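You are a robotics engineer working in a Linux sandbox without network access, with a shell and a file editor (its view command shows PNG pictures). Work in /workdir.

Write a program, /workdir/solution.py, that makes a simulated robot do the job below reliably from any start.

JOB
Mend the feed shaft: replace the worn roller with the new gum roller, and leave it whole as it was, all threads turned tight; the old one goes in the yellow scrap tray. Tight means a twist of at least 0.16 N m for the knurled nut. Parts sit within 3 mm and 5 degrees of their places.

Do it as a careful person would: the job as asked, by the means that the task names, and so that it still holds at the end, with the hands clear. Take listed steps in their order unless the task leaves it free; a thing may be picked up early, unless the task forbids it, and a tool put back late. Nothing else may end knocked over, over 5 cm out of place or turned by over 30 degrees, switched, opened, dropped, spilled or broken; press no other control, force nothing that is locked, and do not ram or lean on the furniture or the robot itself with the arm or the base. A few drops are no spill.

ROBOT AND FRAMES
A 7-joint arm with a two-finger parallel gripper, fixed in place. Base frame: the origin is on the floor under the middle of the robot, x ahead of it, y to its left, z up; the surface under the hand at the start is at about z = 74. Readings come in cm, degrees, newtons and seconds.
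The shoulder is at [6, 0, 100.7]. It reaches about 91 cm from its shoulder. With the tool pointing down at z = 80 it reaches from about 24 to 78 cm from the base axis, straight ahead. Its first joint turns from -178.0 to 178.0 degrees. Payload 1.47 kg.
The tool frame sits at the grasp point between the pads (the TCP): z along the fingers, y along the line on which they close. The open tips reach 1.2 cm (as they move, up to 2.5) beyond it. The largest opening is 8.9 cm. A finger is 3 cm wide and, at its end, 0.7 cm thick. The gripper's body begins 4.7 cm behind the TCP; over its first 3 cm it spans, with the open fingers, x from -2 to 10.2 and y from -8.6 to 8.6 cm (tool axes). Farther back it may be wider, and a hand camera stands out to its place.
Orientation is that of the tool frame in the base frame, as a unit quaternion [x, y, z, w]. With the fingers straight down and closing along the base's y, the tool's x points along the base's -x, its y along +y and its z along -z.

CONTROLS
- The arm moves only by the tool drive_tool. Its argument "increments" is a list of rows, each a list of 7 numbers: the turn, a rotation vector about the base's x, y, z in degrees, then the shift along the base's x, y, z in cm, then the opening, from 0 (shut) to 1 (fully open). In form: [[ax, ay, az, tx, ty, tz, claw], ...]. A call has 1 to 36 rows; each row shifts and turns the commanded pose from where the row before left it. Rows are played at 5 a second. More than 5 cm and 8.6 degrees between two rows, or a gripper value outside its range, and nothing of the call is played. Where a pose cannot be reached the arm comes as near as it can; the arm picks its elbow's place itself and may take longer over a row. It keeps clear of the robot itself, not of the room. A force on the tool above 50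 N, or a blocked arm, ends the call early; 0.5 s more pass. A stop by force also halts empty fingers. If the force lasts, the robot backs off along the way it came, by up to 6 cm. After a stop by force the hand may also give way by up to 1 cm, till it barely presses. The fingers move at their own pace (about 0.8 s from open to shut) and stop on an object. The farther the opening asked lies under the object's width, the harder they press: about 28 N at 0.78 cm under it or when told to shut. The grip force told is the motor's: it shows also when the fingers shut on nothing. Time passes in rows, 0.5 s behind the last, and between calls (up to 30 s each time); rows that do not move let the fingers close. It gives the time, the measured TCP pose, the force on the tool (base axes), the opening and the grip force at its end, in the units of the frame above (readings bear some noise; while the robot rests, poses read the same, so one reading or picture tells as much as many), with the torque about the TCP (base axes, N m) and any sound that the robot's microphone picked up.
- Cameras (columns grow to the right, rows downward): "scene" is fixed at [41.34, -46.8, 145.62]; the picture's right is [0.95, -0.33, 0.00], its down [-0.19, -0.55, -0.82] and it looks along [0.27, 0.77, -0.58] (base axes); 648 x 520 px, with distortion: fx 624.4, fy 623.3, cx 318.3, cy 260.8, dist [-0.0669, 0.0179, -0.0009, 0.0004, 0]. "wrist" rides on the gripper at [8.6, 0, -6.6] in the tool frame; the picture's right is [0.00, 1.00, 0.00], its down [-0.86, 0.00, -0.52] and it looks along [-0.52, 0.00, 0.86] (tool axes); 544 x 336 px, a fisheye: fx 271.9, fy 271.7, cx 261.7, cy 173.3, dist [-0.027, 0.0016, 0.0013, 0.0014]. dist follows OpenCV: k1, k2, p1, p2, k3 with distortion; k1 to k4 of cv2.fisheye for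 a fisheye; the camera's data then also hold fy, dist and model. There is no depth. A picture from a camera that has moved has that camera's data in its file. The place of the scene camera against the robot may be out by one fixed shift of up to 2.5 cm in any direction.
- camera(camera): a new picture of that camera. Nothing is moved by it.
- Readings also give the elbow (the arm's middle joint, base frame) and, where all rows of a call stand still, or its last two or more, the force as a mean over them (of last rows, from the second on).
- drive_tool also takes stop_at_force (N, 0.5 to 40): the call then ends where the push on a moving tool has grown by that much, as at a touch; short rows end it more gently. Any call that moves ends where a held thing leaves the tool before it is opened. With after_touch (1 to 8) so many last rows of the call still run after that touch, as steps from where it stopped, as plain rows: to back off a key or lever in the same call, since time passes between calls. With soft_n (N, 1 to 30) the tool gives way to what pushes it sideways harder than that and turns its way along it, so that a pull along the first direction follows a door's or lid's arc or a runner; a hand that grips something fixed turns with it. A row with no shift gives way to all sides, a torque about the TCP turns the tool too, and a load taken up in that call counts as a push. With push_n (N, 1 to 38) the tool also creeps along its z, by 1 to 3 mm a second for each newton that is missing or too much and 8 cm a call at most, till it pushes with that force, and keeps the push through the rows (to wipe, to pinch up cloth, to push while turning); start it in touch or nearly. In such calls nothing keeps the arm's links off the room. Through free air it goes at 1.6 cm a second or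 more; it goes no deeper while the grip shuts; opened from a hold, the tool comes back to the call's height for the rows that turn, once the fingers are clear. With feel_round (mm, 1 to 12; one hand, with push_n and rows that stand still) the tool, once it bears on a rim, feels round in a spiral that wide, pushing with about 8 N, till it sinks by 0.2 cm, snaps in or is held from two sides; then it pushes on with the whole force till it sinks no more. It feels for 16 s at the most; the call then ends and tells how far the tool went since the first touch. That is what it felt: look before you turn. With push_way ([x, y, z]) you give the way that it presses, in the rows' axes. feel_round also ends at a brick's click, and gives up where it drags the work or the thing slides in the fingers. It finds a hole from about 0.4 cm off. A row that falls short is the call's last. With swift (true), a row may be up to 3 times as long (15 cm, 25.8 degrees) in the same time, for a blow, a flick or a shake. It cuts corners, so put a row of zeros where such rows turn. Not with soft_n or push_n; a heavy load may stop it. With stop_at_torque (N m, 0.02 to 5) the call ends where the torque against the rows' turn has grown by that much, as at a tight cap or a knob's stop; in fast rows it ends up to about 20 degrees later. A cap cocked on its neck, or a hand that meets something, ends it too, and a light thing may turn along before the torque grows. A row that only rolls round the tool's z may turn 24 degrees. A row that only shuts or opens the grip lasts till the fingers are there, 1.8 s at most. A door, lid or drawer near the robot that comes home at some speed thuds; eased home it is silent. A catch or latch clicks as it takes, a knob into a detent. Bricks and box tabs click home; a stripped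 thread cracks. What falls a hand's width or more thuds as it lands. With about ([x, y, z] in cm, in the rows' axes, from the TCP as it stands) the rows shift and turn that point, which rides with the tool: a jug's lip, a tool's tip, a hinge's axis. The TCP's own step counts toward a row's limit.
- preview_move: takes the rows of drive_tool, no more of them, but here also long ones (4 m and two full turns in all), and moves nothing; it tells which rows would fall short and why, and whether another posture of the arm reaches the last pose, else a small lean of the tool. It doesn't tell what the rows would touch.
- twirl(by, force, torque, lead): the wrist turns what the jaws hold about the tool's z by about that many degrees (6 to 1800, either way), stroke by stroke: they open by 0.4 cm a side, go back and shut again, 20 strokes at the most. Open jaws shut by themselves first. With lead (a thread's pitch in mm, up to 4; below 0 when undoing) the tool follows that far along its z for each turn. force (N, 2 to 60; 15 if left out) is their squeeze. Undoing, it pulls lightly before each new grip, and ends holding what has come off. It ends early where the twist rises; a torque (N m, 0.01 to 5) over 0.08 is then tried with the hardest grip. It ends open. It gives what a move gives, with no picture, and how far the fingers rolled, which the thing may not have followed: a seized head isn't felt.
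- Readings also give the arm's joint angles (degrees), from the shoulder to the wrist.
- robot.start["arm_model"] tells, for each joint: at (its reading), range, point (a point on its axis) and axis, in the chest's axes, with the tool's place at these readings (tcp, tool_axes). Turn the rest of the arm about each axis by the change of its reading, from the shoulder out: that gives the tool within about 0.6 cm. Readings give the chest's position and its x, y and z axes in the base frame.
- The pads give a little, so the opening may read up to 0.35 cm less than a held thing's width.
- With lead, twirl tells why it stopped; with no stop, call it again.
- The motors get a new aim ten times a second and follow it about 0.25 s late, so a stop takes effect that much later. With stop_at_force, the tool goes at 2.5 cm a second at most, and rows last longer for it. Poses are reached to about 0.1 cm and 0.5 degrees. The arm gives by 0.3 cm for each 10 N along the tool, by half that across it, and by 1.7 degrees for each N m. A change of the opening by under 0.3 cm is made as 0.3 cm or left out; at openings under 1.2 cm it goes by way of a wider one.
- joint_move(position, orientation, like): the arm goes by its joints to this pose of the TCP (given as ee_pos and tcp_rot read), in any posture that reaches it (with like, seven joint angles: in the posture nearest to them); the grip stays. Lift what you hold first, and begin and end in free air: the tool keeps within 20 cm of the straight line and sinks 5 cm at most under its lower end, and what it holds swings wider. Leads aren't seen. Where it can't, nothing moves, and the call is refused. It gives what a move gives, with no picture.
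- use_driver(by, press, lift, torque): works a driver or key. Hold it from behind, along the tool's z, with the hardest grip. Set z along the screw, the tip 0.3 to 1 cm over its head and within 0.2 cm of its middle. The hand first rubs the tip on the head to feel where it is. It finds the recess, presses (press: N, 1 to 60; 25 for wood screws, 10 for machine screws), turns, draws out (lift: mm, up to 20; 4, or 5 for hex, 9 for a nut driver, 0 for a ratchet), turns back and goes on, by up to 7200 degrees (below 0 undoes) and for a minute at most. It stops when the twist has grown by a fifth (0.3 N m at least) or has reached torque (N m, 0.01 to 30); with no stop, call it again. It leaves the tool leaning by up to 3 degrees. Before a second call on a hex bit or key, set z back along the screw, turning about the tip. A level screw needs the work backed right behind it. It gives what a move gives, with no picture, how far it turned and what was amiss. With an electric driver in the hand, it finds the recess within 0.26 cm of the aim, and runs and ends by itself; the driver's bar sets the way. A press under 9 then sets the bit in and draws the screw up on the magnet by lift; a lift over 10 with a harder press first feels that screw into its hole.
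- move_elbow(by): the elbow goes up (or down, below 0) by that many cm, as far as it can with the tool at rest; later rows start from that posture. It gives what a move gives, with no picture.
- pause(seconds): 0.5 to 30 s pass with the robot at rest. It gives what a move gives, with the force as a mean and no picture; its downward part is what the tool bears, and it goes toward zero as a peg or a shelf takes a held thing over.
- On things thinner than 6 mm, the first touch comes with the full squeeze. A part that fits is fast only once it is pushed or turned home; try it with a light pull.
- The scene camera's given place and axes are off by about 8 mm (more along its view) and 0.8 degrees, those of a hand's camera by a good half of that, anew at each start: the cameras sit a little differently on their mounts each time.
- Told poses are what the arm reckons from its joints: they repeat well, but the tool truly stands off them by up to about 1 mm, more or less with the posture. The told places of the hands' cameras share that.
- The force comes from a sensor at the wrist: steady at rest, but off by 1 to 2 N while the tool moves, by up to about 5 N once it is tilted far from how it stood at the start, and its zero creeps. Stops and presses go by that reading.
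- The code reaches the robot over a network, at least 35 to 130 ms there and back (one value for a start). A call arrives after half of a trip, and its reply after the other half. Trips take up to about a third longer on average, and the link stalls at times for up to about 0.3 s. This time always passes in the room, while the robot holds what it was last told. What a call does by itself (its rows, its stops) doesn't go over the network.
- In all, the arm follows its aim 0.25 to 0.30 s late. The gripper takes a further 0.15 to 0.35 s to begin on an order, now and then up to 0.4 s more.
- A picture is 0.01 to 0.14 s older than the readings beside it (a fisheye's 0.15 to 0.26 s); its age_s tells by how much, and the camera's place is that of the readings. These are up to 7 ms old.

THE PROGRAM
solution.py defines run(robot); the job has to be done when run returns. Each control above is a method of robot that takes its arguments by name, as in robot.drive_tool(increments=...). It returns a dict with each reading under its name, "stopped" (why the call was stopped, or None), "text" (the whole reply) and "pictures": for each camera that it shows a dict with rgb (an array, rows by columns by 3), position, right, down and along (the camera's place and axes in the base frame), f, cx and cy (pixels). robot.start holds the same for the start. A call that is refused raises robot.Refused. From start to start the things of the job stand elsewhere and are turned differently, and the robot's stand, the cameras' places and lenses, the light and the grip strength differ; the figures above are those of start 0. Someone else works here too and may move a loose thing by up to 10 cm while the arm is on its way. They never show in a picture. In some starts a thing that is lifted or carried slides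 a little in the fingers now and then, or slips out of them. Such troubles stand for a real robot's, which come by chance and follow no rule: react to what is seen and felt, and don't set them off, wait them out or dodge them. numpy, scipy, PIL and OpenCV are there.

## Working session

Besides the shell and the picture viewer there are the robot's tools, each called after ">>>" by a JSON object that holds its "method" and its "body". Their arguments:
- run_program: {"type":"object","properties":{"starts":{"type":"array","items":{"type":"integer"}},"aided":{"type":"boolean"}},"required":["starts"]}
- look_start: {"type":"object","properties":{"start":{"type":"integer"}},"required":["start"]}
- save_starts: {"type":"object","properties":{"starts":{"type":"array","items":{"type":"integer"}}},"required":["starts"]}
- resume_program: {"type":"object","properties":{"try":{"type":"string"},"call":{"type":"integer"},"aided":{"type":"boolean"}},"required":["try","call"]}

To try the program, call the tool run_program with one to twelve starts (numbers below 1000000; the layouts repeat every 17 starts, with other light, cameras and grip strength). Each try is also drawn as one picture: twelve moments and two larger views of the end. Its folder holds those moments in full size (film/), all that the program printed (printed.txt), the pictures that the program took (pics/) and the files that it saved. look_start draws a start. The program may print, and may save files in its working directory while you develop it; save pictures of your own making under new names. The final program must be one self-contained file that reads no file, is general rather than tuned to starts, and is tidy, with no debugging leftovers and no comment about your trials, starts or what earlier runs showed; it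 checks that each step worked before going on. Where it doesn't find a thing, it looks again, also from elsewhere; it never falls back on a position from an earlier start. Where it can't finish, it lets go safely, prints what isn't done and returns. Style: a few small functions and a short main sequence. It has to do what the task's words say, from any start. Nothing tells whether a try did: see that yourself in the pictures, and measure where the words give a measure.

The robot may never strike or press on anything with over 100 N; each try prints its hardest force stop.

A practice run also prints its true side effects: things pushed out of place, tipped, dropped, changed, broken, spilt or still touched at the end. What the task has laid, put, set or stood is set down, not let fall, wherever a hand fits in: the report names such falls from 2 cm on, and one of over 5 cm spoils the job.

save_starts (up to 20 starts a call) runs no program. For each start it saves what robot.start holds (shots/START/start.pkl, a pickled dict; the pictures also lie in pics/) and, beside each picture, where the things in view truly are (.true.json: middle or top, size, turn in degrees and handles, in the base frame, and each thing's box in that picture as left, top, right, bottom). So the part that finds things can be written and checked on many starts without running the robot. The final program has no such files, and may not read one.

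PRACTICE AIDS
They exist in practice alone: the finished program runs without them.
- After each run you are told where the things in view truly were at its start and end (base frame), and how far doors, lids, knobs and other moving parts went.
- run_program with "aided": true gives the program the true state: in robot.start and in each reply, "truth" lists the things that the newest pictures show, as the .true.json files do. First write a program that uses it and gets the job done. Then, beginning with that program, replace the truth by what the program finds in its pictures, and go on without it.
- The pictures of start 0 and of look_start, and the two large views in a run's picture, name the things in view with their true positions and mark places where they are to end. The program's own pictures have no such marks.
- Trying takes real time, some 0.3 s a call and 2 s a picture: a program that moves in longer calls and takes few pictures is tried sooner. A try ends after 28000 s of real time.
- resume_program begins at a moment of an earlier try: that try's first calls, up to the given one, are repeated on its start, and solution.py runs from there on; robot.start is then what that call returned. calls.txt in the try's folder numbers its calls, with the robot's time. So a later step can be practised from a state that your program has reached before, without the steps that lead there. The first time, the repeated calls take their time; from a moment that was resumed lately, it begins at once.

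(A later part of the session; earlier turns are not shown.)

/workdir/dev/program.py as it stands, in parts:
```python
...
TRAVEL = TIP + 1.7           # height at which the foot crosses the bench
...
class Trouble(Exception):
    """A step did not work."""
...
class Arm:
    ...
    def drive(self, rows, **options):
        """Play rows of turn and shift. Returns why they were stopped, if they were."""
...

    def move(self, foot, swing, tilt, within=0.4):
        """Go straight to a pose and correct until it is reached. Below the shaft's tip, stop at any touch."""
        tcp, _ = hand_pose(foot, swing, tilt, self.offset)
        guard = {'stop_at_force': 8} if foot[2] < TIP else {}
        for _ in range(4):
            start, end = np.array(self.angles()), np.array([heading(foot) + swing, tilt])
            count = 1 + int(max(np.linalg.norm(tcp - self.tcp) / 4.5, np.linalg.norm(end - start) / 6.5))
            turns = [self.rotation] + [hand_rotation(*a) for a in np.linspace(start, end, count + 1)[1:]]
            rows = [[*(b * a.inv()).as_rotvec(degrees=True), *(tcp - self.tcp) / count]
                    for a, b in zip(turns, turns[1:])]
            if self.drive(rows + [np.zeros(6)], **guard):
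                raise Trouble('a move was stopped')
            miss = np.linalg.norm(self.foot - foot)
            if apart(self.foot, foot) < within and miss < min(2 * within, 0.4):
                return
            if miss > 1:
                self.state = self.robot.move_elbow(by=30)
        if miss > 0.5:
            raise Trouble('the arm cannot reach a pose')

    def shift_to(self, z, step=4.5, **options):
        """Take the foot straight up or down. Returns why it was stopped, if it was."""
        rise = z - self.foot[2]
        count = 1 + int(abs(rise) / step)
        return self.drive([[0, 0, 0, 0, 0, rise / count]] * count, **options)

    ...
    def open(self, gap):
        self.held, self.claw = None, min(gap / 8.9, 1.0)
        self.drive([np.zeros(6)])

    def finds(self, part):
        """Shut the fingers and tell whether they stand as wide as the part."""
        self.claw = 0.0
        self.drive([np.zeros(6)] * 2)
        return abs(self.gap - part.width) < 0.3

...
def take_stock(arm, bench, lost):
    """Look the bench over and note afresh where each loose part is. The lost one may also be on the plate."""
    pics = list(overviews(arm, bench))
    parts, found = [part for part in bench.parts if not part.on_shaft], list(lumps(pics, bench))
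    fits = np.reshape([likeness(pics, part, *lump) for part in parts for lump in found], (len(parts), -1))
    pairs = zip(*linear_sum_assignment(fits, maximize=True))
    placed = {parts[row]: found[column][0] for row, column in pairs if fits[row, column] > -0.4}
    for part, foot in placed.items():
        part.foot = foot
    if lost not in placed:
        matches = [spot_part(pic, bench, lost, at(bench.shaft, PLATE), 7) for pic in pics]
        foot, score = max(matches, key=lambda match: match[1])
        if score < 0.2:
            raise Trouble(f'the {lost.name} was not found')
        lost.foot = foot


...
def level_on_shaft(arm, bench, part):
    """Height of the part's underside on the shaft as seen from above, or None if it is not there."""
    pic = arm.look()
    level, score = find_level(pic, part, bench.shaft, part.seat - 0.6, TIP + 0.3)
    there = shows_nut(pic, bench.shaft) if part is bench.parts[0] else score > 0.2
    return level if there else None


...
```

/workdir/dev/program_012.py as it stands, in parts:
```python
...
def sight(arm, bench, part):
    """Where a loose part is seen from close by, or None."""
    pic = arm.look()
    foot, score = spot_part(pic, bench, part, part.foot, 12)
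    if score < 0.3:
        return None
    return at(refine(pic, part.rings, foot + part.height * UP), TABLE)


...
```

```bash
cd /workdir && sed -n 660,960p dev/program.py; cat dev/t21.py; cat dev/hook.py; cat dev/inject2.py
```

```text
    for pic in pics:
        tray = find_tray(pic, bench.shaft)
        if tray:
            return tray
    raise Trouble('the scrap tray was not found')


def survey(arm, parts):
    """Find the shaft, the tray, the new roller and the free part of the bench."""
    tip, pics = find_shaft(arm)
    shaft = calibrate(arm, tip)
    pics = [corrected(pic, arm.camera_error) for pic in pics]
    bench, new = Bench(parts, shaft, pics), parts[-1]
    for part in parts[:-1]:
        part.foot = at(shaft, part.seat)
    bench.tray = search_tray(overviews(arm, bench, pics), bench)
    new.foot = search_roller(overviews(arm, bench, pics), bench, new)
    bench.bare[apart(bench.places, new.foot) < 3.8] = 1
    return bench


def sight(arm, bench, part):
    """Where a part is seen lying flat, on the bench or the plate, from close by; or None."""
    pic = arm.look()
    matches = [spot_part(pic, bench, part, at(part.foot, level), 12) for level in (TABLE, PLATE)]
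    foot, score = max(matches, key=lambda match: match[1])
    return at(refine(pic, part.rings, foot + part.height * UP), foot[2]) if score > 0.26 else None


def level_on_shaft(arm, bench, part):
    """Height of the part's underside on the shaft as seen from above, or None if it is not there."""
    pic = arm.look()
    level, score = find_level(pic, part, bench.shaft, part.seat - 0.6, TIP + 0.3)
    there = shows_nut(pic, bench.shaft) if part is bench.parts[0] else score > 0.2
    return level if there else None


# ---------------------------------------------------------------- handling parts

def grasp(arm, part, swing, tilt, slack=0.0):
    """Come down round a part from just above it and grip it. Slack allows for a part that lies askew."""
    arm.open(part.width + 1.6 + slack)
    arm.move(at(part.foot, TRAVEL if part.on_shaft else TABLE + 4.5), swing, tilt, within=0.1)
    if not arm.shift_to(part.foot[2], step=0.5, stop_at_force=6):
        arm.move(part.foot, swing, tilt, within=0.08)
    if arm.foot[2] > part.foot[2] + 0.6 + slack:
        raise Trouble(f'the hand met something on its way to the {part.name}')
    arm.close(part)


def unscrew(arm, bench, nut):
    """Turn the nut until it comes off its thread in the fingers."""
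    arm.twirl(nut, -1, 0.6, until='come off')
    arm.held, arm.claw = nut, 0.0
    arm.offset = arm.rotation.inv().apply(at(bench.shaft, arm.foot[2]) - arm.tcp)


def take_off(arm, bench, part):
    """Draw the topmost part off the shaft."""
    bench.tried.append((part.foot, part.grip.tilt, SWING))
    arm.travel(at(bench.shaft, TRAVEL), SWING, part.grip.tilt, foot_offset(part, part.grip))
    grasp(arm, part, SWING, part.grip.tilt)
    bench.tried.clear()
    if part is bench.parts[0]:
        unscrew(arm, bench, part)
    for force in (15, 25, 30):
        if not arm.shift_to(TRAVEL, step=0.5, stop_at_force=force):
            part.on_shaft = False
            return
    raise Trouble(f'the {part.name} sticks on the shaft')


def set_down(arm, part, spot, swing, tilt):
    """Lower the held part until it stands on what is under it, and let go."""
    arm.move(at(spot, TABLE + 5), swing, tilt)
    if not arm.shift_to(TABLE - 2, step=0.25, stop_at_force=3) or arm.foot[2] > TABLE + 2:
        arm.shift_to(TABLE + 8)
        raise Trouble(f'the {part.name} did not come to rest where it should')
    part.foot = at(arm.foot, TABLE)
    arm.open(arm.gap + 1.0)
    arm.shift_to(TABLE + 8)


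def park(arm, bench, part, *grips):
    """Stand the held part where there is room for the grips, after a look that the place is still free."""
    grips = grips or [part.grip]
    tilt = grips[0].tilt
    swing = SWING if tilt else min(SWINGS, key=lambda option: abs(option - arm.swing))
    for _ in range(5):
        spot = bench.free_spot(part, [(grips[0], swing)] + [(grip, SWING) for grip in grips])
        arm.travel(at(spot, TABLE + 11.5 - max(tilt, 0) / 10), swing, tilt)
        blue = blueness(colours(arm.look(), grid(spot, 2.6, 0.2)))
        if tilt < 0 or np.mean(blue < np.percentile(blue, 90) - 0.35) < 0.1:
            return set_down(arm, part, spot, swing, tilt)
        bench.blocked.append(spot)
    raise Trouble(f'there is no place for the {part.name}')


def scrap(arm, bench, part):
    """Stand the held part in the middle of the tray, after a look that the tray is still there."""
    for _ in range(4):
        spot = bench.tray.middle + hand_rotation(heading(bench.tray.middle) + SWING, 0).apply([0.8, 0, 0])
        arm.travel(at(spot, TABLE + 7.5), SWING, part.grip.tilt)
        if over_tray(arm.look(), spot):
            return set_down(arm, part, spot, SWING, part.grip.tilt)
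        bench.tray = search_tray(overviews(arm, bench), bench)
    raise Trouble('the tray was not seen standing still')


def approach(arm, bench, part, grip, swing):
    """Bring the hand over a loose part."""
    bench.tried.append((part.foot, grip.tilt, swing))
    arm.open(part.width + 1.6)
    arm.travel(at(part.foot, TABLE + part.height + 10), swing, grip.tilt, foot_offset(part, grip))


def pick_up(arm, bench, part, grip, swing, slack=0.0):
    """Grip a loose part and lift it clear of the bench."""
    grasp(arm, part, swing, grip.tilt, slack)
    bench.tried.clear()
    arm.shift_to(TABLE + 6)


def lay_flat(arm, bench, part, place):
    """Put down flat a fallen part that leans on the plate or stands on its rim."""
    places = grid(at(place, TABLE + 1.5), 4, 0.1)
    hidden = covered([overview(arm, place, 4, 0)], bench, places)
    for other in bench.loose(without=part):
        hidden[apart(places, other.foot) < other.width / 2 + 0.5] = 0
    lump = largest_patch(hidden, places)
    if not lump or lump.length < part.width / 2:
        bench.bare[apart(bench.places, place) < 2] = 0
        raise Trouble(f'the {part.name} is not where it seemed to be')
    part.foot, on_rim = lump.middle, apart(lump.middle, bench.shaft) > 9
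    grip, swing = bench.choose_grip_across(part, lump.azimuth)
    approach(arm, bench, part, grip, swing)
    pick_up(arm, bench, part, grip, swing, slack=0.8)
    park(arm, bench, part, spare_grip(grip.tilt + on_rim * (55 if grip.tilt < 0 else -55)))


def close_in(arm, bench, part):
    """Follow a loose part until two looks agree that it lies flat in one place. Returns grip and swing, or None."""
    for _ in range(3):
        grip, swing = bench.choose_grip(part)
        approach(arm, bench, part, grip, swing)
        far = sight(arm, bench, part)
        if far is None:
            break
        expected, part.foot = part.foot, far
        if apart(far, expected) < 1.5:
            arm.move(far + (part.height + 5) * UP, swing, grip.tilt)
            near = sight(arm, bench, part)
            if near is not None and apart(near, far) < 0.5:
                part.foot = (near + far) / 2
                return grip, swing
    return None


def fetch(arm, bench, part):
    """Get the part into the hand with its own grip, from the shaft or from the bench."""
    if part.on_shaft:
        return take_off(arm, bench, part)
    for _ in range(4):
        choice = part.foot is not None and len(bench.tried) < 3 and close_in(arm, bench, part)
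        if not choice:
            take_stock(arm, bench, part)
            place, choice = part.foot, close_in(arm, bench, part)
        if not choice:
            lay_flat(arm, bench, part, place)
            continue
        pick_up(arm, bench, part, *choice)
        if choice[0] is part.grip:
            return
        park(arm, bench, part, choice[0])
    raise Trouble(f'there is no room to grip the {part.name}')


def find_bore(arm, bench, part):
    """Lower the held part onto the shaft's tip and feel round until it sinks over it or is caught on it."""
    ahead = hand_rotation(heading(bench.shaft) + SWING, 0).apply([-1, 0, 0])
    for shift in (0, 0.6, -0.6):
        arm.travel(at(bench.shaft + shift * ahead, TRAVEL), SWING, part.grip.tilt)
        felt = arm.drive([np.zeros(6)] * 2, push_n=8, push_way=[0, 0, -1], feel_round=6)
        if 'sank' in felt or arm.foot[2] < TIP - 0.5 or arm.shift_to(TRAVEL, step=0.3, stop_at_force=15):
            return
    raise Trouble(f'the {part.name} does not go over the tip')


def leave_seated(arm, bench, part):
    """Let go of a part on its seat, rise, and see that it has stayed there."""
    part.foot, part.on_shaft = at(bench.shaft, part.seat), True
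    arm.open(part.width + 1.6)
    arm.shift_to(TRAVEL)
    level = level_on_shaft(arm, bench, part)
    if level is not None and level > part.seat + 0.5:
        raise Trouble(f'the {part.name} is not on its seat')


def thread_on(arm, bench, part):
    """Put the held part on the shaft and lead it down to its seat."""
    find_bore(arm, bench, part)
    for force in (10, 14, 18, 22, 22, 26, 26, 26):
        arm.shift_to(part.seat - 0.5, step=0.25, soft_n=1.5, stop_at_force=force)
        if arm.foot[2] < part.seat + 1.1:
            return leave_seated(arm, bench, part)
    raise Trouble(f'the {part.name} does not slide down to its seat')


def turn_over(arm, bench, nut):
    """Turn the held nut the other way up: onto its rim and on over, with a fresh grip for each step."""
    steps = [spare_grip(-55), spare_grip(-25)]
    park(arm, bench, nut, nut.grip, *steps, spare_grip(35))
    for grip in steps:
        spot = nut.foot
        approach(arm, bench, nut, grip, SWING)
        pick_up(arm, bench, nut, grip, SWING)
        set_down(arm, nut, spot, SWING, 35)


def screw_on(arm, bench, nut):
    """Start the held nut on its thread and turn it down until it is tight. Upside down, it would slip past."""
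    find_bore(arm, bench, nut)
    nut.foot, nut.on_shaft = at(bench.shaft, nut.seat), True
    arm.open(nut.width + 1.6)
    arm.move(at(bench.shaft, THREAD_START + 0.3), SWING, 0, within=0.08)
    if not arm.finds(nut):
        arm.open(nut.width + 1.6)
        take_off(arm, bench, nut)
        turn_over(arm, bench, nut)
        raise Trouble('the nut did not take its thread')
    if arm.twirl(nut, 1, NUT_TORQUE, until='torque') < THREAD_START - nut.seat - 0.15:
        raise Trouble('the nut went tight above its seat')
    leave_seated(arm, bench, nut)


def put_aside(arm, bench, part):
    """After trouble: put down what is held, and look for the part on the shaft unless twice missed there."""
    arm.held = None
    arm.drive([np.zeros(6)] * 3)
    if arm.gripping:
        if apart(arm.foot, bench.shaft) > 1 or arm.foot[2] > TIP - 0.4:
            part.foot, part.on_shaft = None, False
            return park(arm, bench, part, spare_grip(round(arm.angles()[1])))
        arm.shift_to(part.seat - 0.5, step=0.25, soft_n=1.5, stop_at_force=15)
    arm.open(part.width + 1.6)
    if part.on_shaft or part.foot is None:
        arm.travel(at(bench.shaft, TRAVEL), SWING, 0, foot_offset(part, TOP_DOWN))
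        level = level_on_shaft(arm, bench, part) if len(bench.tried) < 2 else None
        part.on_shaft = level is not None
        part.foot = at(bench.shaft, level if level > part.seat + 0.5 else part.seat) if part.on_shaft else None


def bring(arm, bench, part, deliver):
    """Fetch a part and deliver it, starting over when that goes wrong."""
    for attempt in range(10):
        try:
            if attempt:
                put_aside(arm, bench, part)
            fetch(arm, bench, part)
            return deliver(arm, bench, part)
        except Trouble as trouble:
            print(f'Trouble: {trouble}.')
    raise Trouble(f'the {part.name} could not be handled')


def withdraw(arm):
    """Lower anything still held until it is borne, let go, and take the hand clear."""
    arm.held = None
    if arm.gripping:
        arm.shift_to(TABLE - 1, step=0.3, stop_at_force=4)
    arm.open(arm.gap + 1.0)
    arm.shift_to(max(TRAVEL, arm.foot[2]))
    arm.drive([[0, 0, 0, *(beside(arm.tcp, 4, 0) - arm.tcp + 2 * UP)]] * 3)


def run(robot):
    arm, parts = Arm(robot), make_parts()
    nut, *upper, worn, new = parts
    steps = [(part, park) for part in (nut, *upper)] + [(worn, scrap)]
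    steps += [(part, thread_on) for part in (new, *reversed(upper))] + [(nut, screw_on)]
    try:
        bench = survey(arm, parts)
        while steps:
            bring(arm, bench, *steps[0])
            steps.pop(0)
        print('Done: the roller is replaced and the nut is tight.')
    except (Trouble, robot.Refused) as trouble:
        left = [f"{deliver.__name__.replace('_', ' ')} the {part.name}" for part, deliver in steps]
        print(f'Stopped: {trouble}. Not done:', '; '.join(left))
    withdraw(arm)
import sys, pickle; sys.path.insert(0,'/workdir/dev')
import program as P
from program import *
from multiprocessing import Pool
S=pickle.load(open('/workdir/dev/stocks.pkl','rb'))
def setup(s):
    parts=make_parts()
    for p,(n,f,o) in zip(parts,s['parts']): p.foot,p.on_shaft=f,o
    b=Bench(parts,s['shaft'],s['first']); b.bare[apart(b.places,s['new'])<3.8]=1
    return b,[p for p in parts if p.name==s['lost']][0]
def mine(p,s): return [t for t in s['truth'] if p.name.replace('new','gum') in t[0]]
def one(k):
    s=S[k]; b,lost=setup(s); found=list(P.lumps(s['pics'],b)); res=[]
    for p in b.parts:
        if p.on_shaft: continue
        for t in mine(p,s)[:1] if len(mine(p,s))==1 else []:
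            near=[l for l in found if apart(l[0],t[1])<2]
            where='plate' if apart(t[1],b.shaft)<7.5 else 'tray' if p.name=='worn roller' and apart(t[1],b.shaft)>20 else 'bench'
            pose='flat' if min(t[2],180-t[2])<5 else 'odd'
            res.append(('true',p is lost,where,pose,p.name[:5],max([round(float(P.likeness(s['pics'],p,*l)),2) for l in near],default=None)))
    for l in found:
        if all(apart(l[0],t[1])>3 for t in s['truth']): res.append(('false',s['run'][4:],np.round(l[0][:2]).tolist(),round(float(P.likeness(s['pics'],lost,*l)),2)))
    foot,score=max([spot_part(pic,b,lost,at(b.shaft,PLATE),7) for pic in s['pics']],key=lambda m:m[1])
    res.append(('plate',any(apart(foot,t[1])<1.5 for t in mine(lost,s)),round(score,2)))
    return res
if __name__=='__main__':
    import collections
    R=[r for rs in Pool().map(one,range(len(S))) for r in rs]
    d=collections.defaultdict(list)
    for r in R:
        if r[0]=='true': d[r[1:4]].append(r[4:])
    for k,v in sorted(d.items()):
        f=sorted(x[1] for x in v if x[1] is not None)
        print(k,len(v),'missing',dict(collections.Counter(x[0] for x in v if x[1] is None)),'low',f[:9])
    F=[r for r in R if r[0]=='false']; print('false',len(F),sorted([r[3] for r in F])[::-1][:20],sorted({(r[1],*r[2]) for r in F})[:14])
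    for ok in (True,False): print('plate',ok,sorted([r[2] for r in R if r[0]=='plate' and r[1]==ok])[::1 if ok else -1][:22])


# ================= development hook =================
import pickle as _pk, time as _tm, traceback as _tb, functools as _ft
_LOG = open('log.txt', 'w'); _PICS = []; _CTX = []; _ST = {}
def _w(*a):
    print(*a, file=_LOG); _LOG.flush()
def _fmt(v):
    if isinstance(v, Part): return v.name
    if isinstance(v, (Arm, Bench)): return ''
    if isinstance(v, dict): return 'pic%s' % v.get('no', '')
    if isinstance(v, np.ndarray): return str(np.round(v, 2).tolist()) if v.size < 10 else 'arr'
    if isinstance(v, (float, np.floating)): return '%.2f' % v
    if isinstance(v, (tuple, list)): return '(' + ','.join(_fmt(x) for x in v) + ')'
    if callable(v): return v.__name__
    return str(v)
_KNOWN = {'the tool went since the first touch', 'stopped', 'text', 'time', 'ee_pos', 'tcp_rot', 'wrist_force', 'torque', 'gripper_width', 'finger_force', 'joint angles', 'elbow', "joints allow a turn about the tool's z of", 'chest position', 'chest axes', 'truth', 'pictures', 'mean force', 'taken'}
class _Proxy:
    def __init__(s, r): s._r = r; s.start = r.start; s.Refused = r.Refused; s.n = 0; s.last = r.start
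    def __getattr__(s, name):
        def call(**kw):
            s.n += 1
            try: r = getattr(s._r, name)(**kw)
            except s.Refused as e:
                _w(f'#{s.n} {name} REFUSED {e}'); raise
            arm = _ST.get('arm')
            if name == 'camera':
                pic = r['pictures'][kw['camera']]; pic['no'] = len(_PICS)
                _PICS.append(dict(pic=dict(pic, rgb=cv2.imencode('.png', pic['rgb'])[1]), ctx=list(_CTX), truth=r.get('truth'), err=arm.camera_error.copy(), foot=arm.foot, state={k: s.last[k] for k in ('ee_pos', 'tcp_rot', 'gripper_width')}, call=s.n))
                tr = ''
                if r.get('truth') and _ST.get('part'):
                    key = _ST['part'].name.replace('new', 'gum')
                    tr = [(t['centre'], t['tilt']) for t in r['truth'] if key in t['name'] and 'centre' in t and t['centre'][2] != 78.5]
                _w(f'#{s.n} camera pic{len(_PICS) - 1}', tr)
                return r
            if 'ee_pos' in r: s.last = r
            inc = kw.pop('increments', None)
            what = f'{len(inc)}r {np.round(np.sum(inc, 0)[3:6], 2).tolist()}' if inc else ''
            foot = np.array(r['ee_pos']) + Rotation.from_quat(r['tcp_rot']).apply(arm.offset)
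            z = Rotation.from_quat(r['tcp_rot']).as_matrix()
            _w(f"#{s.n} t{r['time']} {name[:5]} {what} {kw if name != 'joint_move' and kw else ''} foot{np.round(foot, 2).tolist()} lean{np.degrees(np.arcsin(z[2, 1])):.1f},{np.degrees(np.arctan2(-z[2, 0], -z[2, 2])):.1f} F{r.get('mean force', r['wrist_force'])} w{r['gripper_width']} q{np.round(r['joint angles']).astype(int).tolist()}".replace(', ', ','),
               (r['stopped'] or '')[:110], {k: v for k, v in r.items() if k not in _KNOWN and not k.startswith('stopped')} or '')
            return r
        return call
def _trace(f):
    @_ft.wraps(f)
    def g(*a, **k):
        for v in a:
            if isinstance(v, Arm): _ST['arm'] = v
            if isinstance(v, Bench): _ST['bench'] = v
            if isinstance(v, Part) and f.__name__ == 'bring': _ST['part'] = v
        args = ' '.join(x for x in (_fmt(v) for v in a) if x)
        quiet = f.__name__ in _QUIET
        if not quiet: _w('>' * (len(_CTX) + 1), f.__name__, args)
        _CTX.append(f.__name__ + ' ' + args); t = _tm.process_time()
        try: r = f(*a, **k)
        except Exception as e:
            _w('!!', f.__name__, repr(e)); raise
        finally: _CTX.pop()
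        if f.__name__ == 'take_stock': _w('  stock', [(p.name, _fmt(p.foot)) for p in a[1].parts if not p.on_shaft])
        if r is not None: _w('  =', f.__name__, args if quiet else '', '->', _fmt(r), '(%.1fs)' % (_tm.process_time() - t))
        if f.__name__ == 'calibrate': _w('  camera error', _fmt(a[0].camera_error))
        return r
    return g
_QUIET = ('choose_grip_across', 'over_tray', 'find_tip', 'find_level', 'find_stack', 'find_tray', 'spot_part', 'choose_grip', 'free_spot')
for _n, _f in list(globals().items()):
    if callable(_f) and getattr(_f, '__code__', None) and not _n.startswith('_') and (_n in _QUIET or _f.__code__.co_varnames[:1] == ('arm',)) and _n not in ('stack_guesses', 'overviews'):
        globals()[_n] = _trace(_f)
Bench.choose_grip_across = _trace(Bench.choose_grip_across); Bench.choose_grip = _trace(Bench.choose_grip); Bench.free_spot = _trace(Bench.free_spot)
_run = run
def run(robot):
    p = _Proxy(robot)
    try: (globals().get('_main') or _run)(p)
    except Exception as e: print("CRASH", repr(e)); _w(_tb.format_exc())
    b = _ST.get('bench')
    _pk.dump(dict(pics=_PICS, bench=b and dict(shaft=b.shaft, tray=b.tray and tuple(b.tray), bare=b.bare, top=b.top)), open('log.pkl', 'wb'))

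# ================= development only: let parts slip on or right beside the shaft =================
_DONE = set()
def _slip(arm, part, what):
    _w('INJECT', part.name, what)
    arm.open(part.width + 1.0); arm.robot.pause(seconds=2)
    raise Trouble(f'INJECTED {what} {part.name}')
def _first(bench, key, rate):
    if key in _DONE: return False
    _DONE.add(key)
    return np.random.default_rng(abs(int(bench.shaft[0] * 1000 + bench.shaft[1] * 77777)) + len(_DONE)).random() < rate
_find_bore, _park = find_bore, park
def find_bore(arm, bench, part):
    _find_bore(arm, bench, part)
    if _first(bench, ('on', part.name), 0.5): _slip(arm, part, 'on shaft')
def park(arm, bench, part, *grips):
    if not grips and _first(bench, ('off', part.name), 0.8 if 'nut' in part.name else 0.25):
        if 'nut' in part.name:
            arm.travel(at(beside(bench.shaft, 10, -3), TABLE + 6), SWING, 0); _slip(arm, part, 'beside')
        arm.shift_to(TIP - 1.5, step=0.25, soft_n=1.5, stop_at_force=10); _slip(arm, part, 'back on shaft')
    return _park(arm, bench, part, *grips)
```

```bash
cd /workdir && cp dev/program.py dev/program_025.py && python3 - <<'EOF'
p='dev/program.py'; s=open(p).read()
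def rep(a,b):
    global s
    assert s.count(a)==1,(s.count(a),a)
    s=s.replace(a,b)
rep('''    """Look the bench over and note afresh where each loose part is. The lost one may also be on the plate."""
''','''    """Look the bench over for the lost part, also on the plate, and for others that are clearly seen elsewhere."""
''')
rep('''    placed = {parts[row]: found[column][0] for row, column in pairs if fits[row, column] > -0.4}
''','''    placed = {parts[row]: found[column][0] for row, column in pairs
              if fits[row, column] > (-0.4 if parts[row] is lost else 0.1)}
''')
rep('''        if score < 0.2:
            raise Trouble(f'the {lost.name} was not found')''','''        if score < 0.3:
            raise Trouble(f'the {lost.name} was not found')''')
rep('''    def move(self, foot, swing, tilt, within=0.4):''','''    def settle(self):
        """Let the arm and the fingers come to rest."""
        self.drive([np.zeros(6)] * 2)

    def move(self, foot, swing, tilt, within=0.4):''')
rep('''        self.claw = 0.0
        self.drive([np.zeros(6)] * 2)
''','''        self.claw = 0.0
        self.settle()
''')
rep('''    arm.shift_to(TRAVEL)
    level = level_on_shaft(arm, bench, part)''','''    arm.shift_to(TRAVEL)
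    arm.settle()
    level = level_on_shaft(arm, bench, part)''')
open(p,'w').write(s)
EOF
diff dev/program_025.py dev/program.py; awk 'length>120' dev/program.py; python3 dev/t21.py; cat dev/t19.py; ls runs | tail -20
```

```text
339a340,343
>     def settle(self):
>         """Let the arm and the fingers come to rest."""
>         self.drive([np.zeros(6)] * 2)
> 
387c391
<         self.drive([np.zeros(6)] * 2)
---
>         self.settle()
628c632
<     """Look the bench over and note afresh where each loose part is. The lost one may also be on the plate."""
---
>     """Look the bench over for the lost part, also on the plate, and for others that are clearly seen elsewhere."""
633c637,638
<     placed = {parts[row]: found[column][0] for row, column in pairs if fits[row, column] > -0.4}
---
>     placed = {parts[row]: found[column][0] for row, column in pairs
>               if fits[row, column] > (-0.4 if parts[row] is lost else 0.1)}
639c644
<         if score < 0.2:
---
>         if score < 0.3:
852a858
>     arm.settle()
(False, 'bench', 'flat') 117 missing {'beari': 1} low [-0.12, 0.25, 0.26, 0.26, 0.27, 0.27, 0.28, 0.29, 0.29]
(False, 'bench', 'odd') 2 missing {'knurl': 2} low []
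(False, 'tray', 'flat') 25 missing {} low [0.37, 0.4, 0.4, 0.42, 0.43, 0.43, 0.43, 0.44, 0.44]
(True, 'bench', 'flat') 29 missing {} low [0.1, 0.18, 0.19, 0.19, 0.2, 0.24, 0.25, 0.3, 0.3]
(True, 'bench', 'odd') 8 missing {} low [-0.09, -0.07, -0.04, -0.04, -0.02, 0.05, 0.25, 0.31]
(True, 'plate', 'flat') 7 missing {} low [0.04, 0.32, 0.33, 0.33, 0.33, 0.33, 0.4]
(True, 'plate', 'odd') 1 missing {} low [0.17]
(True, 'tray', 'odd') 1 missing {} low [-0.17]
false 65 [-0.09, -0.09, -0.1, -0.11, -0.11, -0.12, -0.14, -0.15, -0.16, -0.16, -0.16, -0.16, -0.16, -0.17, -0.17, -0.18, -0.18, -0.19, -0.2, -0.2] [('start202', 34.0, 13.0), ('start202', 34.0, 17.0), ('start203', 32.0, -14.0), ('start203', 32.0, -12.0), ('start203', 33.0, -10.0), ('start203', 34.0, -8.0), ('start204', 32.0, -14.0), ('start204', 32.0, -12.0), ('start51', 34.0, -19.0), ('start51', 34.0, -17.0), ('start51', 34.0, -16.0), ('start51', 34.0, -15.0), ('start51', 34.0, -14.0), ('start51', 35.0, -15.0)]
plate True [0.32, 0.38, 0.39, 0.41, 0.42, 0.55, 0.58, 0.58]
plate False [0.39, 0.37, 0.34, 0.34, 0.34, 0.33, 0.33, 0.33, 0.33, 0.31, 0.31, 0.29, 0.28, 0.28, 0.28, 0.28, 0.28, 0.28, 0.27, 0.26, 0.26, 0.26]
import sys, pickle, glob, re, os; sys.path.insert(0,'/workdir/dev')
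from program import *
def stocks(run):
    """yield (line no, lost name, pics, bench with priors, truth) for each take_stock in a log"""
    L=pickle.load(open(f'/workdir/runs/{run}/log.pkl','rb')); lines=open(f'/workdir/runs/{run}/log.txt').read().split('\n')
    if not L['bench']: return
    parts=make_parts(); by={p.name:p for p in parts}; nums=[]; cur=None
    b=Bench.__new__(Bench); b.parts=parts; b.shaft=L['bench']['shaft']; b.places=grid(at(b.shaft,TABLE),50,0.5); b.bare=L['bench']['bare']; b.top=L['bench']['top']; b.tray=Patch(*L['bench']['tray']); b.blocked=[]; b.tried=[]
    vec=lambda s: np.array(eval(re.search(r'\[[-0-9., ]+\]',s).group(0)))
    for i,l in enumerate(lines):
        if l.startswith('  = search_roller') or (l.startswith('  = spot_part') and 'new roller' in l and by['new roller'].foot is None and cur is None and ' 45 ->' in l and float(l.split(',')[-1].split(')')[0])>0.3): by['new roller'].foot=vec(l.split('->')[1])
        m=re.match(r'> bring (.*) (park|scrap|thread_on|screw_on)',l)
        if m:
            if cur is not None and how in('thread_on',): cur.on_shaft=True; cur.foot=at(b.shaft,cur.seat)
            cur,how=by[m.group(1)],m.group(2)
        m=re.match(r'>+ set_down ([a-z ]+) \[',l)
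        if m: by[m.group(1)].foot=vec(l); by[m.group(1)].on_shaft=False
        if re.match(r'>+ (find_bore|park|scrap) ',l): cur.foot=None; cur.on_shaft=False
        if re.match(r'>+ take_stock',l): nums=[]; start=i; cur.on_shaft=False
        m=re.search(r'camera pic(\d+)',l)
        if m: nums.append(int(m.group(1)))
        if l.startswith('  stock [') or l.startswith('!! take_stock'):
            P=[L['pics'][n] for n in nums[-5:]]
            pics=[corrected(dict(p['pic'],rgb=cv2.imdecode(p['pic']['rgb'],1)),p['err']) for p in P]
            truth={(t['name'],tuple(t['centre'])):t for p in P for t in (p['truth'] or []) if 'centre' in t}
            if len(pics)==5: yield i+1,cur,pics,b,list(truth.values())
            if l.startswith('  stock ['):
                for n,f in eval(l[8:]): by[n].foot=None if f=='None' else np.array(eval(f))
if __name__=='__main__':
    tiles=[]
    for n,(i,lost,pics,b,truth) in enumerate(stocks(sys.argv[1])):
        if n>=int(sys.argv[2]): break
        parts=[p for p in b.parts if not p.on_shaft]; found=list(lumps(pics,b))
        print('line',i,'lost',lost.name,[(t['name'],t['centre'],t['tilt']) for t in truth if apart(t['centre'],b.shaft)>1 and 'tray' not in t['name'] and 'leaf' not in t['name']])
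        print(' '*24,[p.name[:6] for p in parts])
        for place,r in found: print(np.round(place[:2],1),'%.1f'%r,[round(float(likeness(pics,p,place,r)),2) for p in parts])
        g=grid(at(beside(b.shaft,16,3),TABLE+1),26,0.2)
        tiles.append(np.hstack([colours(pics[k],g) for k in (0,1,4)]+[np.dstack([covered(pics,b,g)*255]*3)]))
    cv2.imwrite('/workdir/pics/m1.png',np.vstack(tiles)[...,::-1].clip(0,255).astype('uint8'))
022_start135
023_start135
024_start1136
024_start1137
024_start1138
024_start1139
024_start1140
024_start1141
024_start1142
024_start1143
024_start1144
024_start1145
024_start1146
024_start1147
025_start1140
025_start201
025_start202
025_start203
025_start204
025_start205
```

```bash
cd /workdir && cat dev/program.py dev/hook.py dev/inject2.py > solution.py && python3 -c "import ast;ast.parse(open('solution.py').read())" && cat dev/short.sh dev/rep.sh
```

```text
sed -E "s/'stop_at_force'/saf/; s/out of reach, approached as far as the arm can/OOR/; s/stopped in row ([0-9]+): the force on the tool changed.*/STOP\1/; s/ drive / /; s/\[0.0,0.0,([-0-9.]+)\]/dz\1/; s/ \([0-9.]+s\)//; s/'soft_n': 1.5,/soft /; s/ +$//" | cut -c1-${1:-170}
# summary of a batch: injections with the resulting pose, troubles, last printed line
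for d in /workdir/runs/$1_*; do echo "== ${d##*/} $(grep -m1 '= calibrate' $d/log.txt | grep -o '\[.*\]') calls $(grep -c '^#' $d/log.txt)"
awk '/^INJECT/{k=$0} /camera pic/{last=$0} /INJECTED/ && k!=""{sub(/.*camera /,"",last); print "  inj " k " " last; k=""; next} /^!!/&&!/INJECTED/{m=$0; sub(/^!! [a-z_]* /,"",m); if(m!=p) print "    " NR, $2, m; p=m; next} /^>>* lay_flat/{print "    " NR, "lay_flat"} /^#/{p=""}' $d/log.txt | sed "s/Trouble('the //; s/')//" | cut -c1-130 | head -${2:-16}
tail -1 $d/printed.txt | cut -c1-90; done
```

>>> {"method": "run_program", "body": {"starts": [202,206,207,208], "aided": true}}

```text
start 202: the program ran to its end; ended at 1462 s after 567 calls; force stops 0; side effects: none; picture: runs/026_start202/film.png
truly, at the start (base frame, cm): shaft bearing middle [71.0, -5.0, 78.5], turned -90.0 degrees; brass spacer middle [71.0, -5.0, 79.9], turned -90.0 degrees; gum roller middle [57.5, -15.6, 75.4], turned -48.0 degrees; grooved pulley middle [71.0, -5.0, 84.4], turned -90.0 degrees; gum roller middle [71.0, -5.0, 86.7], turned -90.0 degrees; shaft bearing middle [71.0, -5.0, 88.6], turned -90.0 degrees; timing pulley middle [71.0, -5.0, 90.2], turned -90.0 degrees; knurled nut middle [71.0, -5.0, 92.0], turned -90.0 degrees; worn roller middle [71.0, -5.0, 82.1], turned -90.0 degrees; yellow scrap tray top [72.0, 21.0, 74.4], turned -90.0 degrees
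truly, at the end (base frame, cm): shaft bearing middle [71.0, -5.0, 78.5], turned -90.0 degrees; brass spacer middle [71.0, -5.0, 79.9], turned -90.0 degrees; gum roller middle [71.0, -5.0, 82.1], turned -37.0 degrees; grooved pulley middle [71.0, -5.0, 84.4], turned -83.0 degrees; gum roller middle [71.0, -5.0, 86.7], turned -87.0 degrees; shaft bearing middle [71.0, -5.0, 88.6], turned -85.0 degrees; timing pulley middle [71.0, -5.0, 90.2], turned -89.0 degrees; knurled nut middle [71.0, -5.0, 92.0], turned 152.0 degrees; worn roller middle [72.2, 20.8, 75.8], turned -69.0 degrees; yellow scrap tray top [72.1, 21.0, 74.4], turned -90.0 degrees; leaflet middle [89.5, -14.3, 87.3], turned -79.0 degrees; scrap tray middle [72.1, 21.0, 75.7], turned -90.0 degrees
Trouble: the knurled nut is not properly in the fingers.
Trouble: the bearing is not properly in the fingers.
Trouble: INJECTED on shaft grooved pulley.
Trouble: INJECTED on shaft gum roller.
Trouble: INJECTED on shaft bearing.
Trouble: INJECTED on shaft knurled nut.
Trouble: the knurled nut is not properly in the fingers.
Trouble: the knurled nut is not properly in the fingers.
Trouble: the nut did not take its thread.
Done: the roller is replaced and the nut is tight.

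start 206: the program ran to its end; ended at 1234 s after 433 calls; force stops 0; side effects: none; picture: runs/026_start206/film.png
truly, at the start (base frame, cm): shaft bearing middle [66.0, -5.0, 78.5], turned -90.0 degrees; brass spacer middle [66.0, -5.0, 79.9], turned -90.0 degrees; gum roller middle [65.6, -17.5, 75.4], turned -48.0 degrees; grooved pulley middle [66.0, -5.0, 84.4], turned -90.0 degrees; gum roller middle [66.0, -5.0, 86.7], turned -90.0 degrees; shaft bearing middle [66.0, -5.0, 88.6], turned -90.0 degrees; timing pulley middle [66.0, -5.0, 90.2], turned -90.0 degrees; knurled nut middle [66.0, -5.0, 92.0], turned -90.0 degrees; worn roller middle [66.0, -5.0, 82.1], turned -90.0 degrees; yellow scrap tray top [67.0, 21.0, 74.4], turned -90.0 degrees
truly, at the end (base frame, cm): shaft bearing middle [66.0, -5.0, 78.5], turned -90.0 degrees; brass spacer middle [66.0, -5.0, 79.9], turned -90.0 degrees; gum roller middle [66.0, -5.0, 82.1], turned -36.0 degrees; grooved pulley middle [66.0, -5.0, 84.4], turned -78.0 degrees; gum roller middle [66.0, -5.0, 86.7], turned -88.0 degrees; shaft bearing middle [66.0, -5.0, 88.6], turned -86.0 degrees; timing pulley middle [66.0, -5.0, 90.2], turned -89.0 degrees; knurled nut middle [66.0, -5.0, 92.0], turned 61.0 degrees; worn roller middle [67.2, 20.7, 75.8], turned -66.0 degrees; yellow scrap tray top [67.0, 21.0, 74.4], turned -90.0 degrees; scrap tray middle [67.0, 21.0, 75.7], turned -90.0 degrees
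Trouble: the knurled nut is not properly in the fingers.
Trouble: the grooved pulley is not properly in the fingers.
Trouble: INJECTED on shaft grooved pulley.
Trouble: the grooved pulley is not properly in the fingers.
Trouble: INJECTED on shaft gum roller.
Trouble: the nut did not take its thread.
Done: the roller is replaced and the nut is tight.

start 207: the program ran to its end; ended at 989 s after 325 calls; force stops 0; side effects: none; picture: runs/026_start207/film.png
truly, at the start (base frame, cm): shaft bearing middle [43.2, -50.2, 78.5], turned -135.0 degrees; gum roller middle [31.1, -42.4, 75.4], turned 149.0 degrees; grooved pulley middle [43.2, -50.2, 84.4], turned -135.0 degrees; gum roller middle [43.2, -50.2, 86.7], turned -135.0 degrees; shaft bearing middle [43.2, -50.2, 88.6], turned -135.0 degrees; timing pulley middle [43.2, -50.2, 90.2], turned -135.0 degrees; knurled nut middle [43.2, -50.2, 92.0], turned -135.0 degrees; worn roller middle [43.2, -50.2, 82.1], turned -135.0 degrees; yellow scrap tray top [62.2, -32.5, 74.4], turned -135.0 degrees
truly, at the end (base frame, cm): shaft bearing middle [43.2, -50.2, 78.5], turned -135.0 degrees; brass spacer middle [43.2, -50.2, 79.9], turned -135.0 degrees; gum roller middle [43.1, -50.2, 82.1], turned 156.0 degrees; grooved pulley middle [43.2, -50.2, 84.4], turned -127.0 degrees; gum roller middle [43.2, -50.2, 86.7], turned -128.0 degrees; shaft bearing middle [43.2, -50.2, 88.6], turned -134.0 degrees; timing pulley middle [43.2, -50.2, 90.2], turned -127.0 degrees; knurled nut middle [43.2, -50.2, 92.0], turned -25.0 degrees; worn roller middle [62.1, -32.4, 75.8], turned -111.0 degrees; yellow scrap tray top [62.3, -32.5, 74.4], turned -135.0 degrees; scrap tray middle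 [62.3, -32.5, 75.7], turned -135.0 degrees; leaflet middle [49.1, -73.3, 87.3], turned -142.0 degrees
Trouble: INJECTED back on shaft timing pulley.
Trouble: INJECTED on shaft grooved pulley.
Trouble: INJECTED on shaft gum roller.
Trouble: the gum roller is not properly in the fingers.
Trouble: INJECTED on shaft bearing.
Done: the roller is replaced and the nut is tight.

start 208: the program ran to its end; ended at 1178 s after 415 calls; force stops 0; side effects: none; picture: runs/026_start208/film.png
truly, at the start (base frame, cm): shaft bearing middle [66.0, -20.0, 78.5], turned -90.0 degrees; brass spacer middle [66.0, -20.0, 79.9], turned -90.0 degrees; gum roller middle [57.8, -35.4, 75.4], turned 129.0 degrees; grooved pulley middle [66.0, -20.0, 84.4], turned -90.0 degrees; gum roller middle [66.0, -20.0, 86.7], turned -90.0 degrees; shaft bearing middle [66.0, -20.0, 88.6], turned -90.0 degrees; timing pulley middle [66.0, -20.0, 90.2], turned -90.0 degrees; knurled nut middle [66.0, -20.0, 92.0], turned -90.0 degrees; worn roller middle [66.0, -20.0, 82.1], turned -90.0 degrees; yellow scrap tray top [67.0, 6.0, 74.4], turned -90.0 degrees
truly, at the end (base frame, cm): shaft bearing middle [66.0, -20.0, 78.5], turned -93.0 degrees; brass spacer middle [66.0, -20.0, 79.9], turned -93.0 degrees; gum roller middle [66.0, -20.0, 82.1], turned 144.0 degrees; grooved pulley middle [66.0, -20.0, 84.4], turned -100.0 degrees; gum roller middle [66.0, -20.0, 86.7], turned -79.0 degrees; shaft bearing middle [66.0, -20.0, 88.6], turned -98.0 degrees; timing pulley middle [66.0, -20.0, 90.2], turned -94.0 degrees; knurled nut middle [66.0, -20.0, 92.0], turned 76.0 degrees; worn roller middle [66.6, 5.7, 75.8], turned -70.0 degrees; yellow scrap tray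 top [67.0, 6.0, 74.4], turned -90.0 degrees; scrap tray middle [67.0, 6.0, 75.7], turned -90.0 degrees; leaflet middle [90.8, -15.4, 87.3], turned -109.0 degrees
Trouble: INJECTED beside knurled nut.
Trouble: INJECTED back on shaft timing pulley.
Trouble: INJECTED back on shaft gum roller.
Trouble: INJECTED back on shaft grooved pulley.
Trouble: the fingers missed the new roller.
Trouble: INJECTED on shaft new roller.
Trouble: INJECTED on shaft grooved pulley.
Trouble: INJECTED on shaft bearing.
Trouble: INJECTED on shaft timing pulley.
Done: the roller is replaced and the nut is tight.
```

```bash
cd /workdir && cp dev/program.py dev/program_027.py && cp dev/program.py solution.py && grep -nE "truth|open\(['\"]|pickle|INJECT|start[0-9]" solution.py; python3 -m pyflakes solution.py 2>&1 | head; sh dev/rep.sh 026 12
```

```text
python3.13: No module named pyflakes
== 026_start202 [70.95, -5.11, 92.9] calls 567
    181 set_down bearing is not properly in the fingers
  inj INJECT grooved pulley on shaft pic35 [([65.1, -26.0, 74.9], 0)]
  inj INJECT gum roller on shaft pic39 [([71.0, -5.0, 82.1], 0), ([51.6, -5.1, 75.4], 0)]
  inj INJECT bearing on shaft pic43 [([59.1, 1.0, 74.5], 0)]
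  inj INJECT knurled nut on shaft pic50 [([60.6, -6.5, 74.7], 180)]
    686 find_bore knurled nut is not properly in the fingers
    801 set_down knurled nut is not properly in the fingers
    936 screw_on nut did not take its thread
Done: the roller is replaced and the nut is tight.
== 026_start206 [65.93, -5.1, 92.9] calls 433
    324 find_bore grooved pulley is not properly in the fingers
  inj INJECT grooved pulley on shaft pic34 [([54.1, 8.5, 74.9], 0)]
    414 take_off grooved pulley is not properly in the fingers
  inj INJECT gum roller on shaft pic39 [([66.0, -5.0, 82.1], 0), ([46.5, -8.0, 75.4], 0)]
    707 screw_on nut did not take its thread
Done: the roller is replaced and the nut is tight.
== 026_start207 [43.2, -50.14, 92.9] calls 325
  inj INJECT grooved pulley on shaft pic19 [([35.6, -62.2, 74.9], 0)]
  inj INJECT gum roller on shaft pic23 [([43.1, -50.2, 82.1], 0), ([35.7, -30.7, 75.4], 0)]
    381 take_off gum roller is not properly in the fingers
  inj INJECT bearing on shaft pic28 [([22.1, -51.6, 74.5], 0)]
Done: the roller is replaced and the nut is tight.
== 026_start208 [65.93, -20.09, 92.9] calls 415
    353 grasp fingers missed the new roller
  inj INJECT new roller on shaft pic29 [([48.7, -32.3, 75.4], 0), ([58.6, -8.1, 75.4], 0)]
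  inj INJECT grooved pulley on shaft pic33 [([43.5, -17.1, 74.9], 0)]
  inj INJECT bearing on shaft pic40 [([48.1, -24.6, 74.5], 0)]
  inj INJECT timing pulley on shaft pic44 [([52.5, -14.1, 75.0], 0)]
Done: the roller is replaced and the nut is tight.
```

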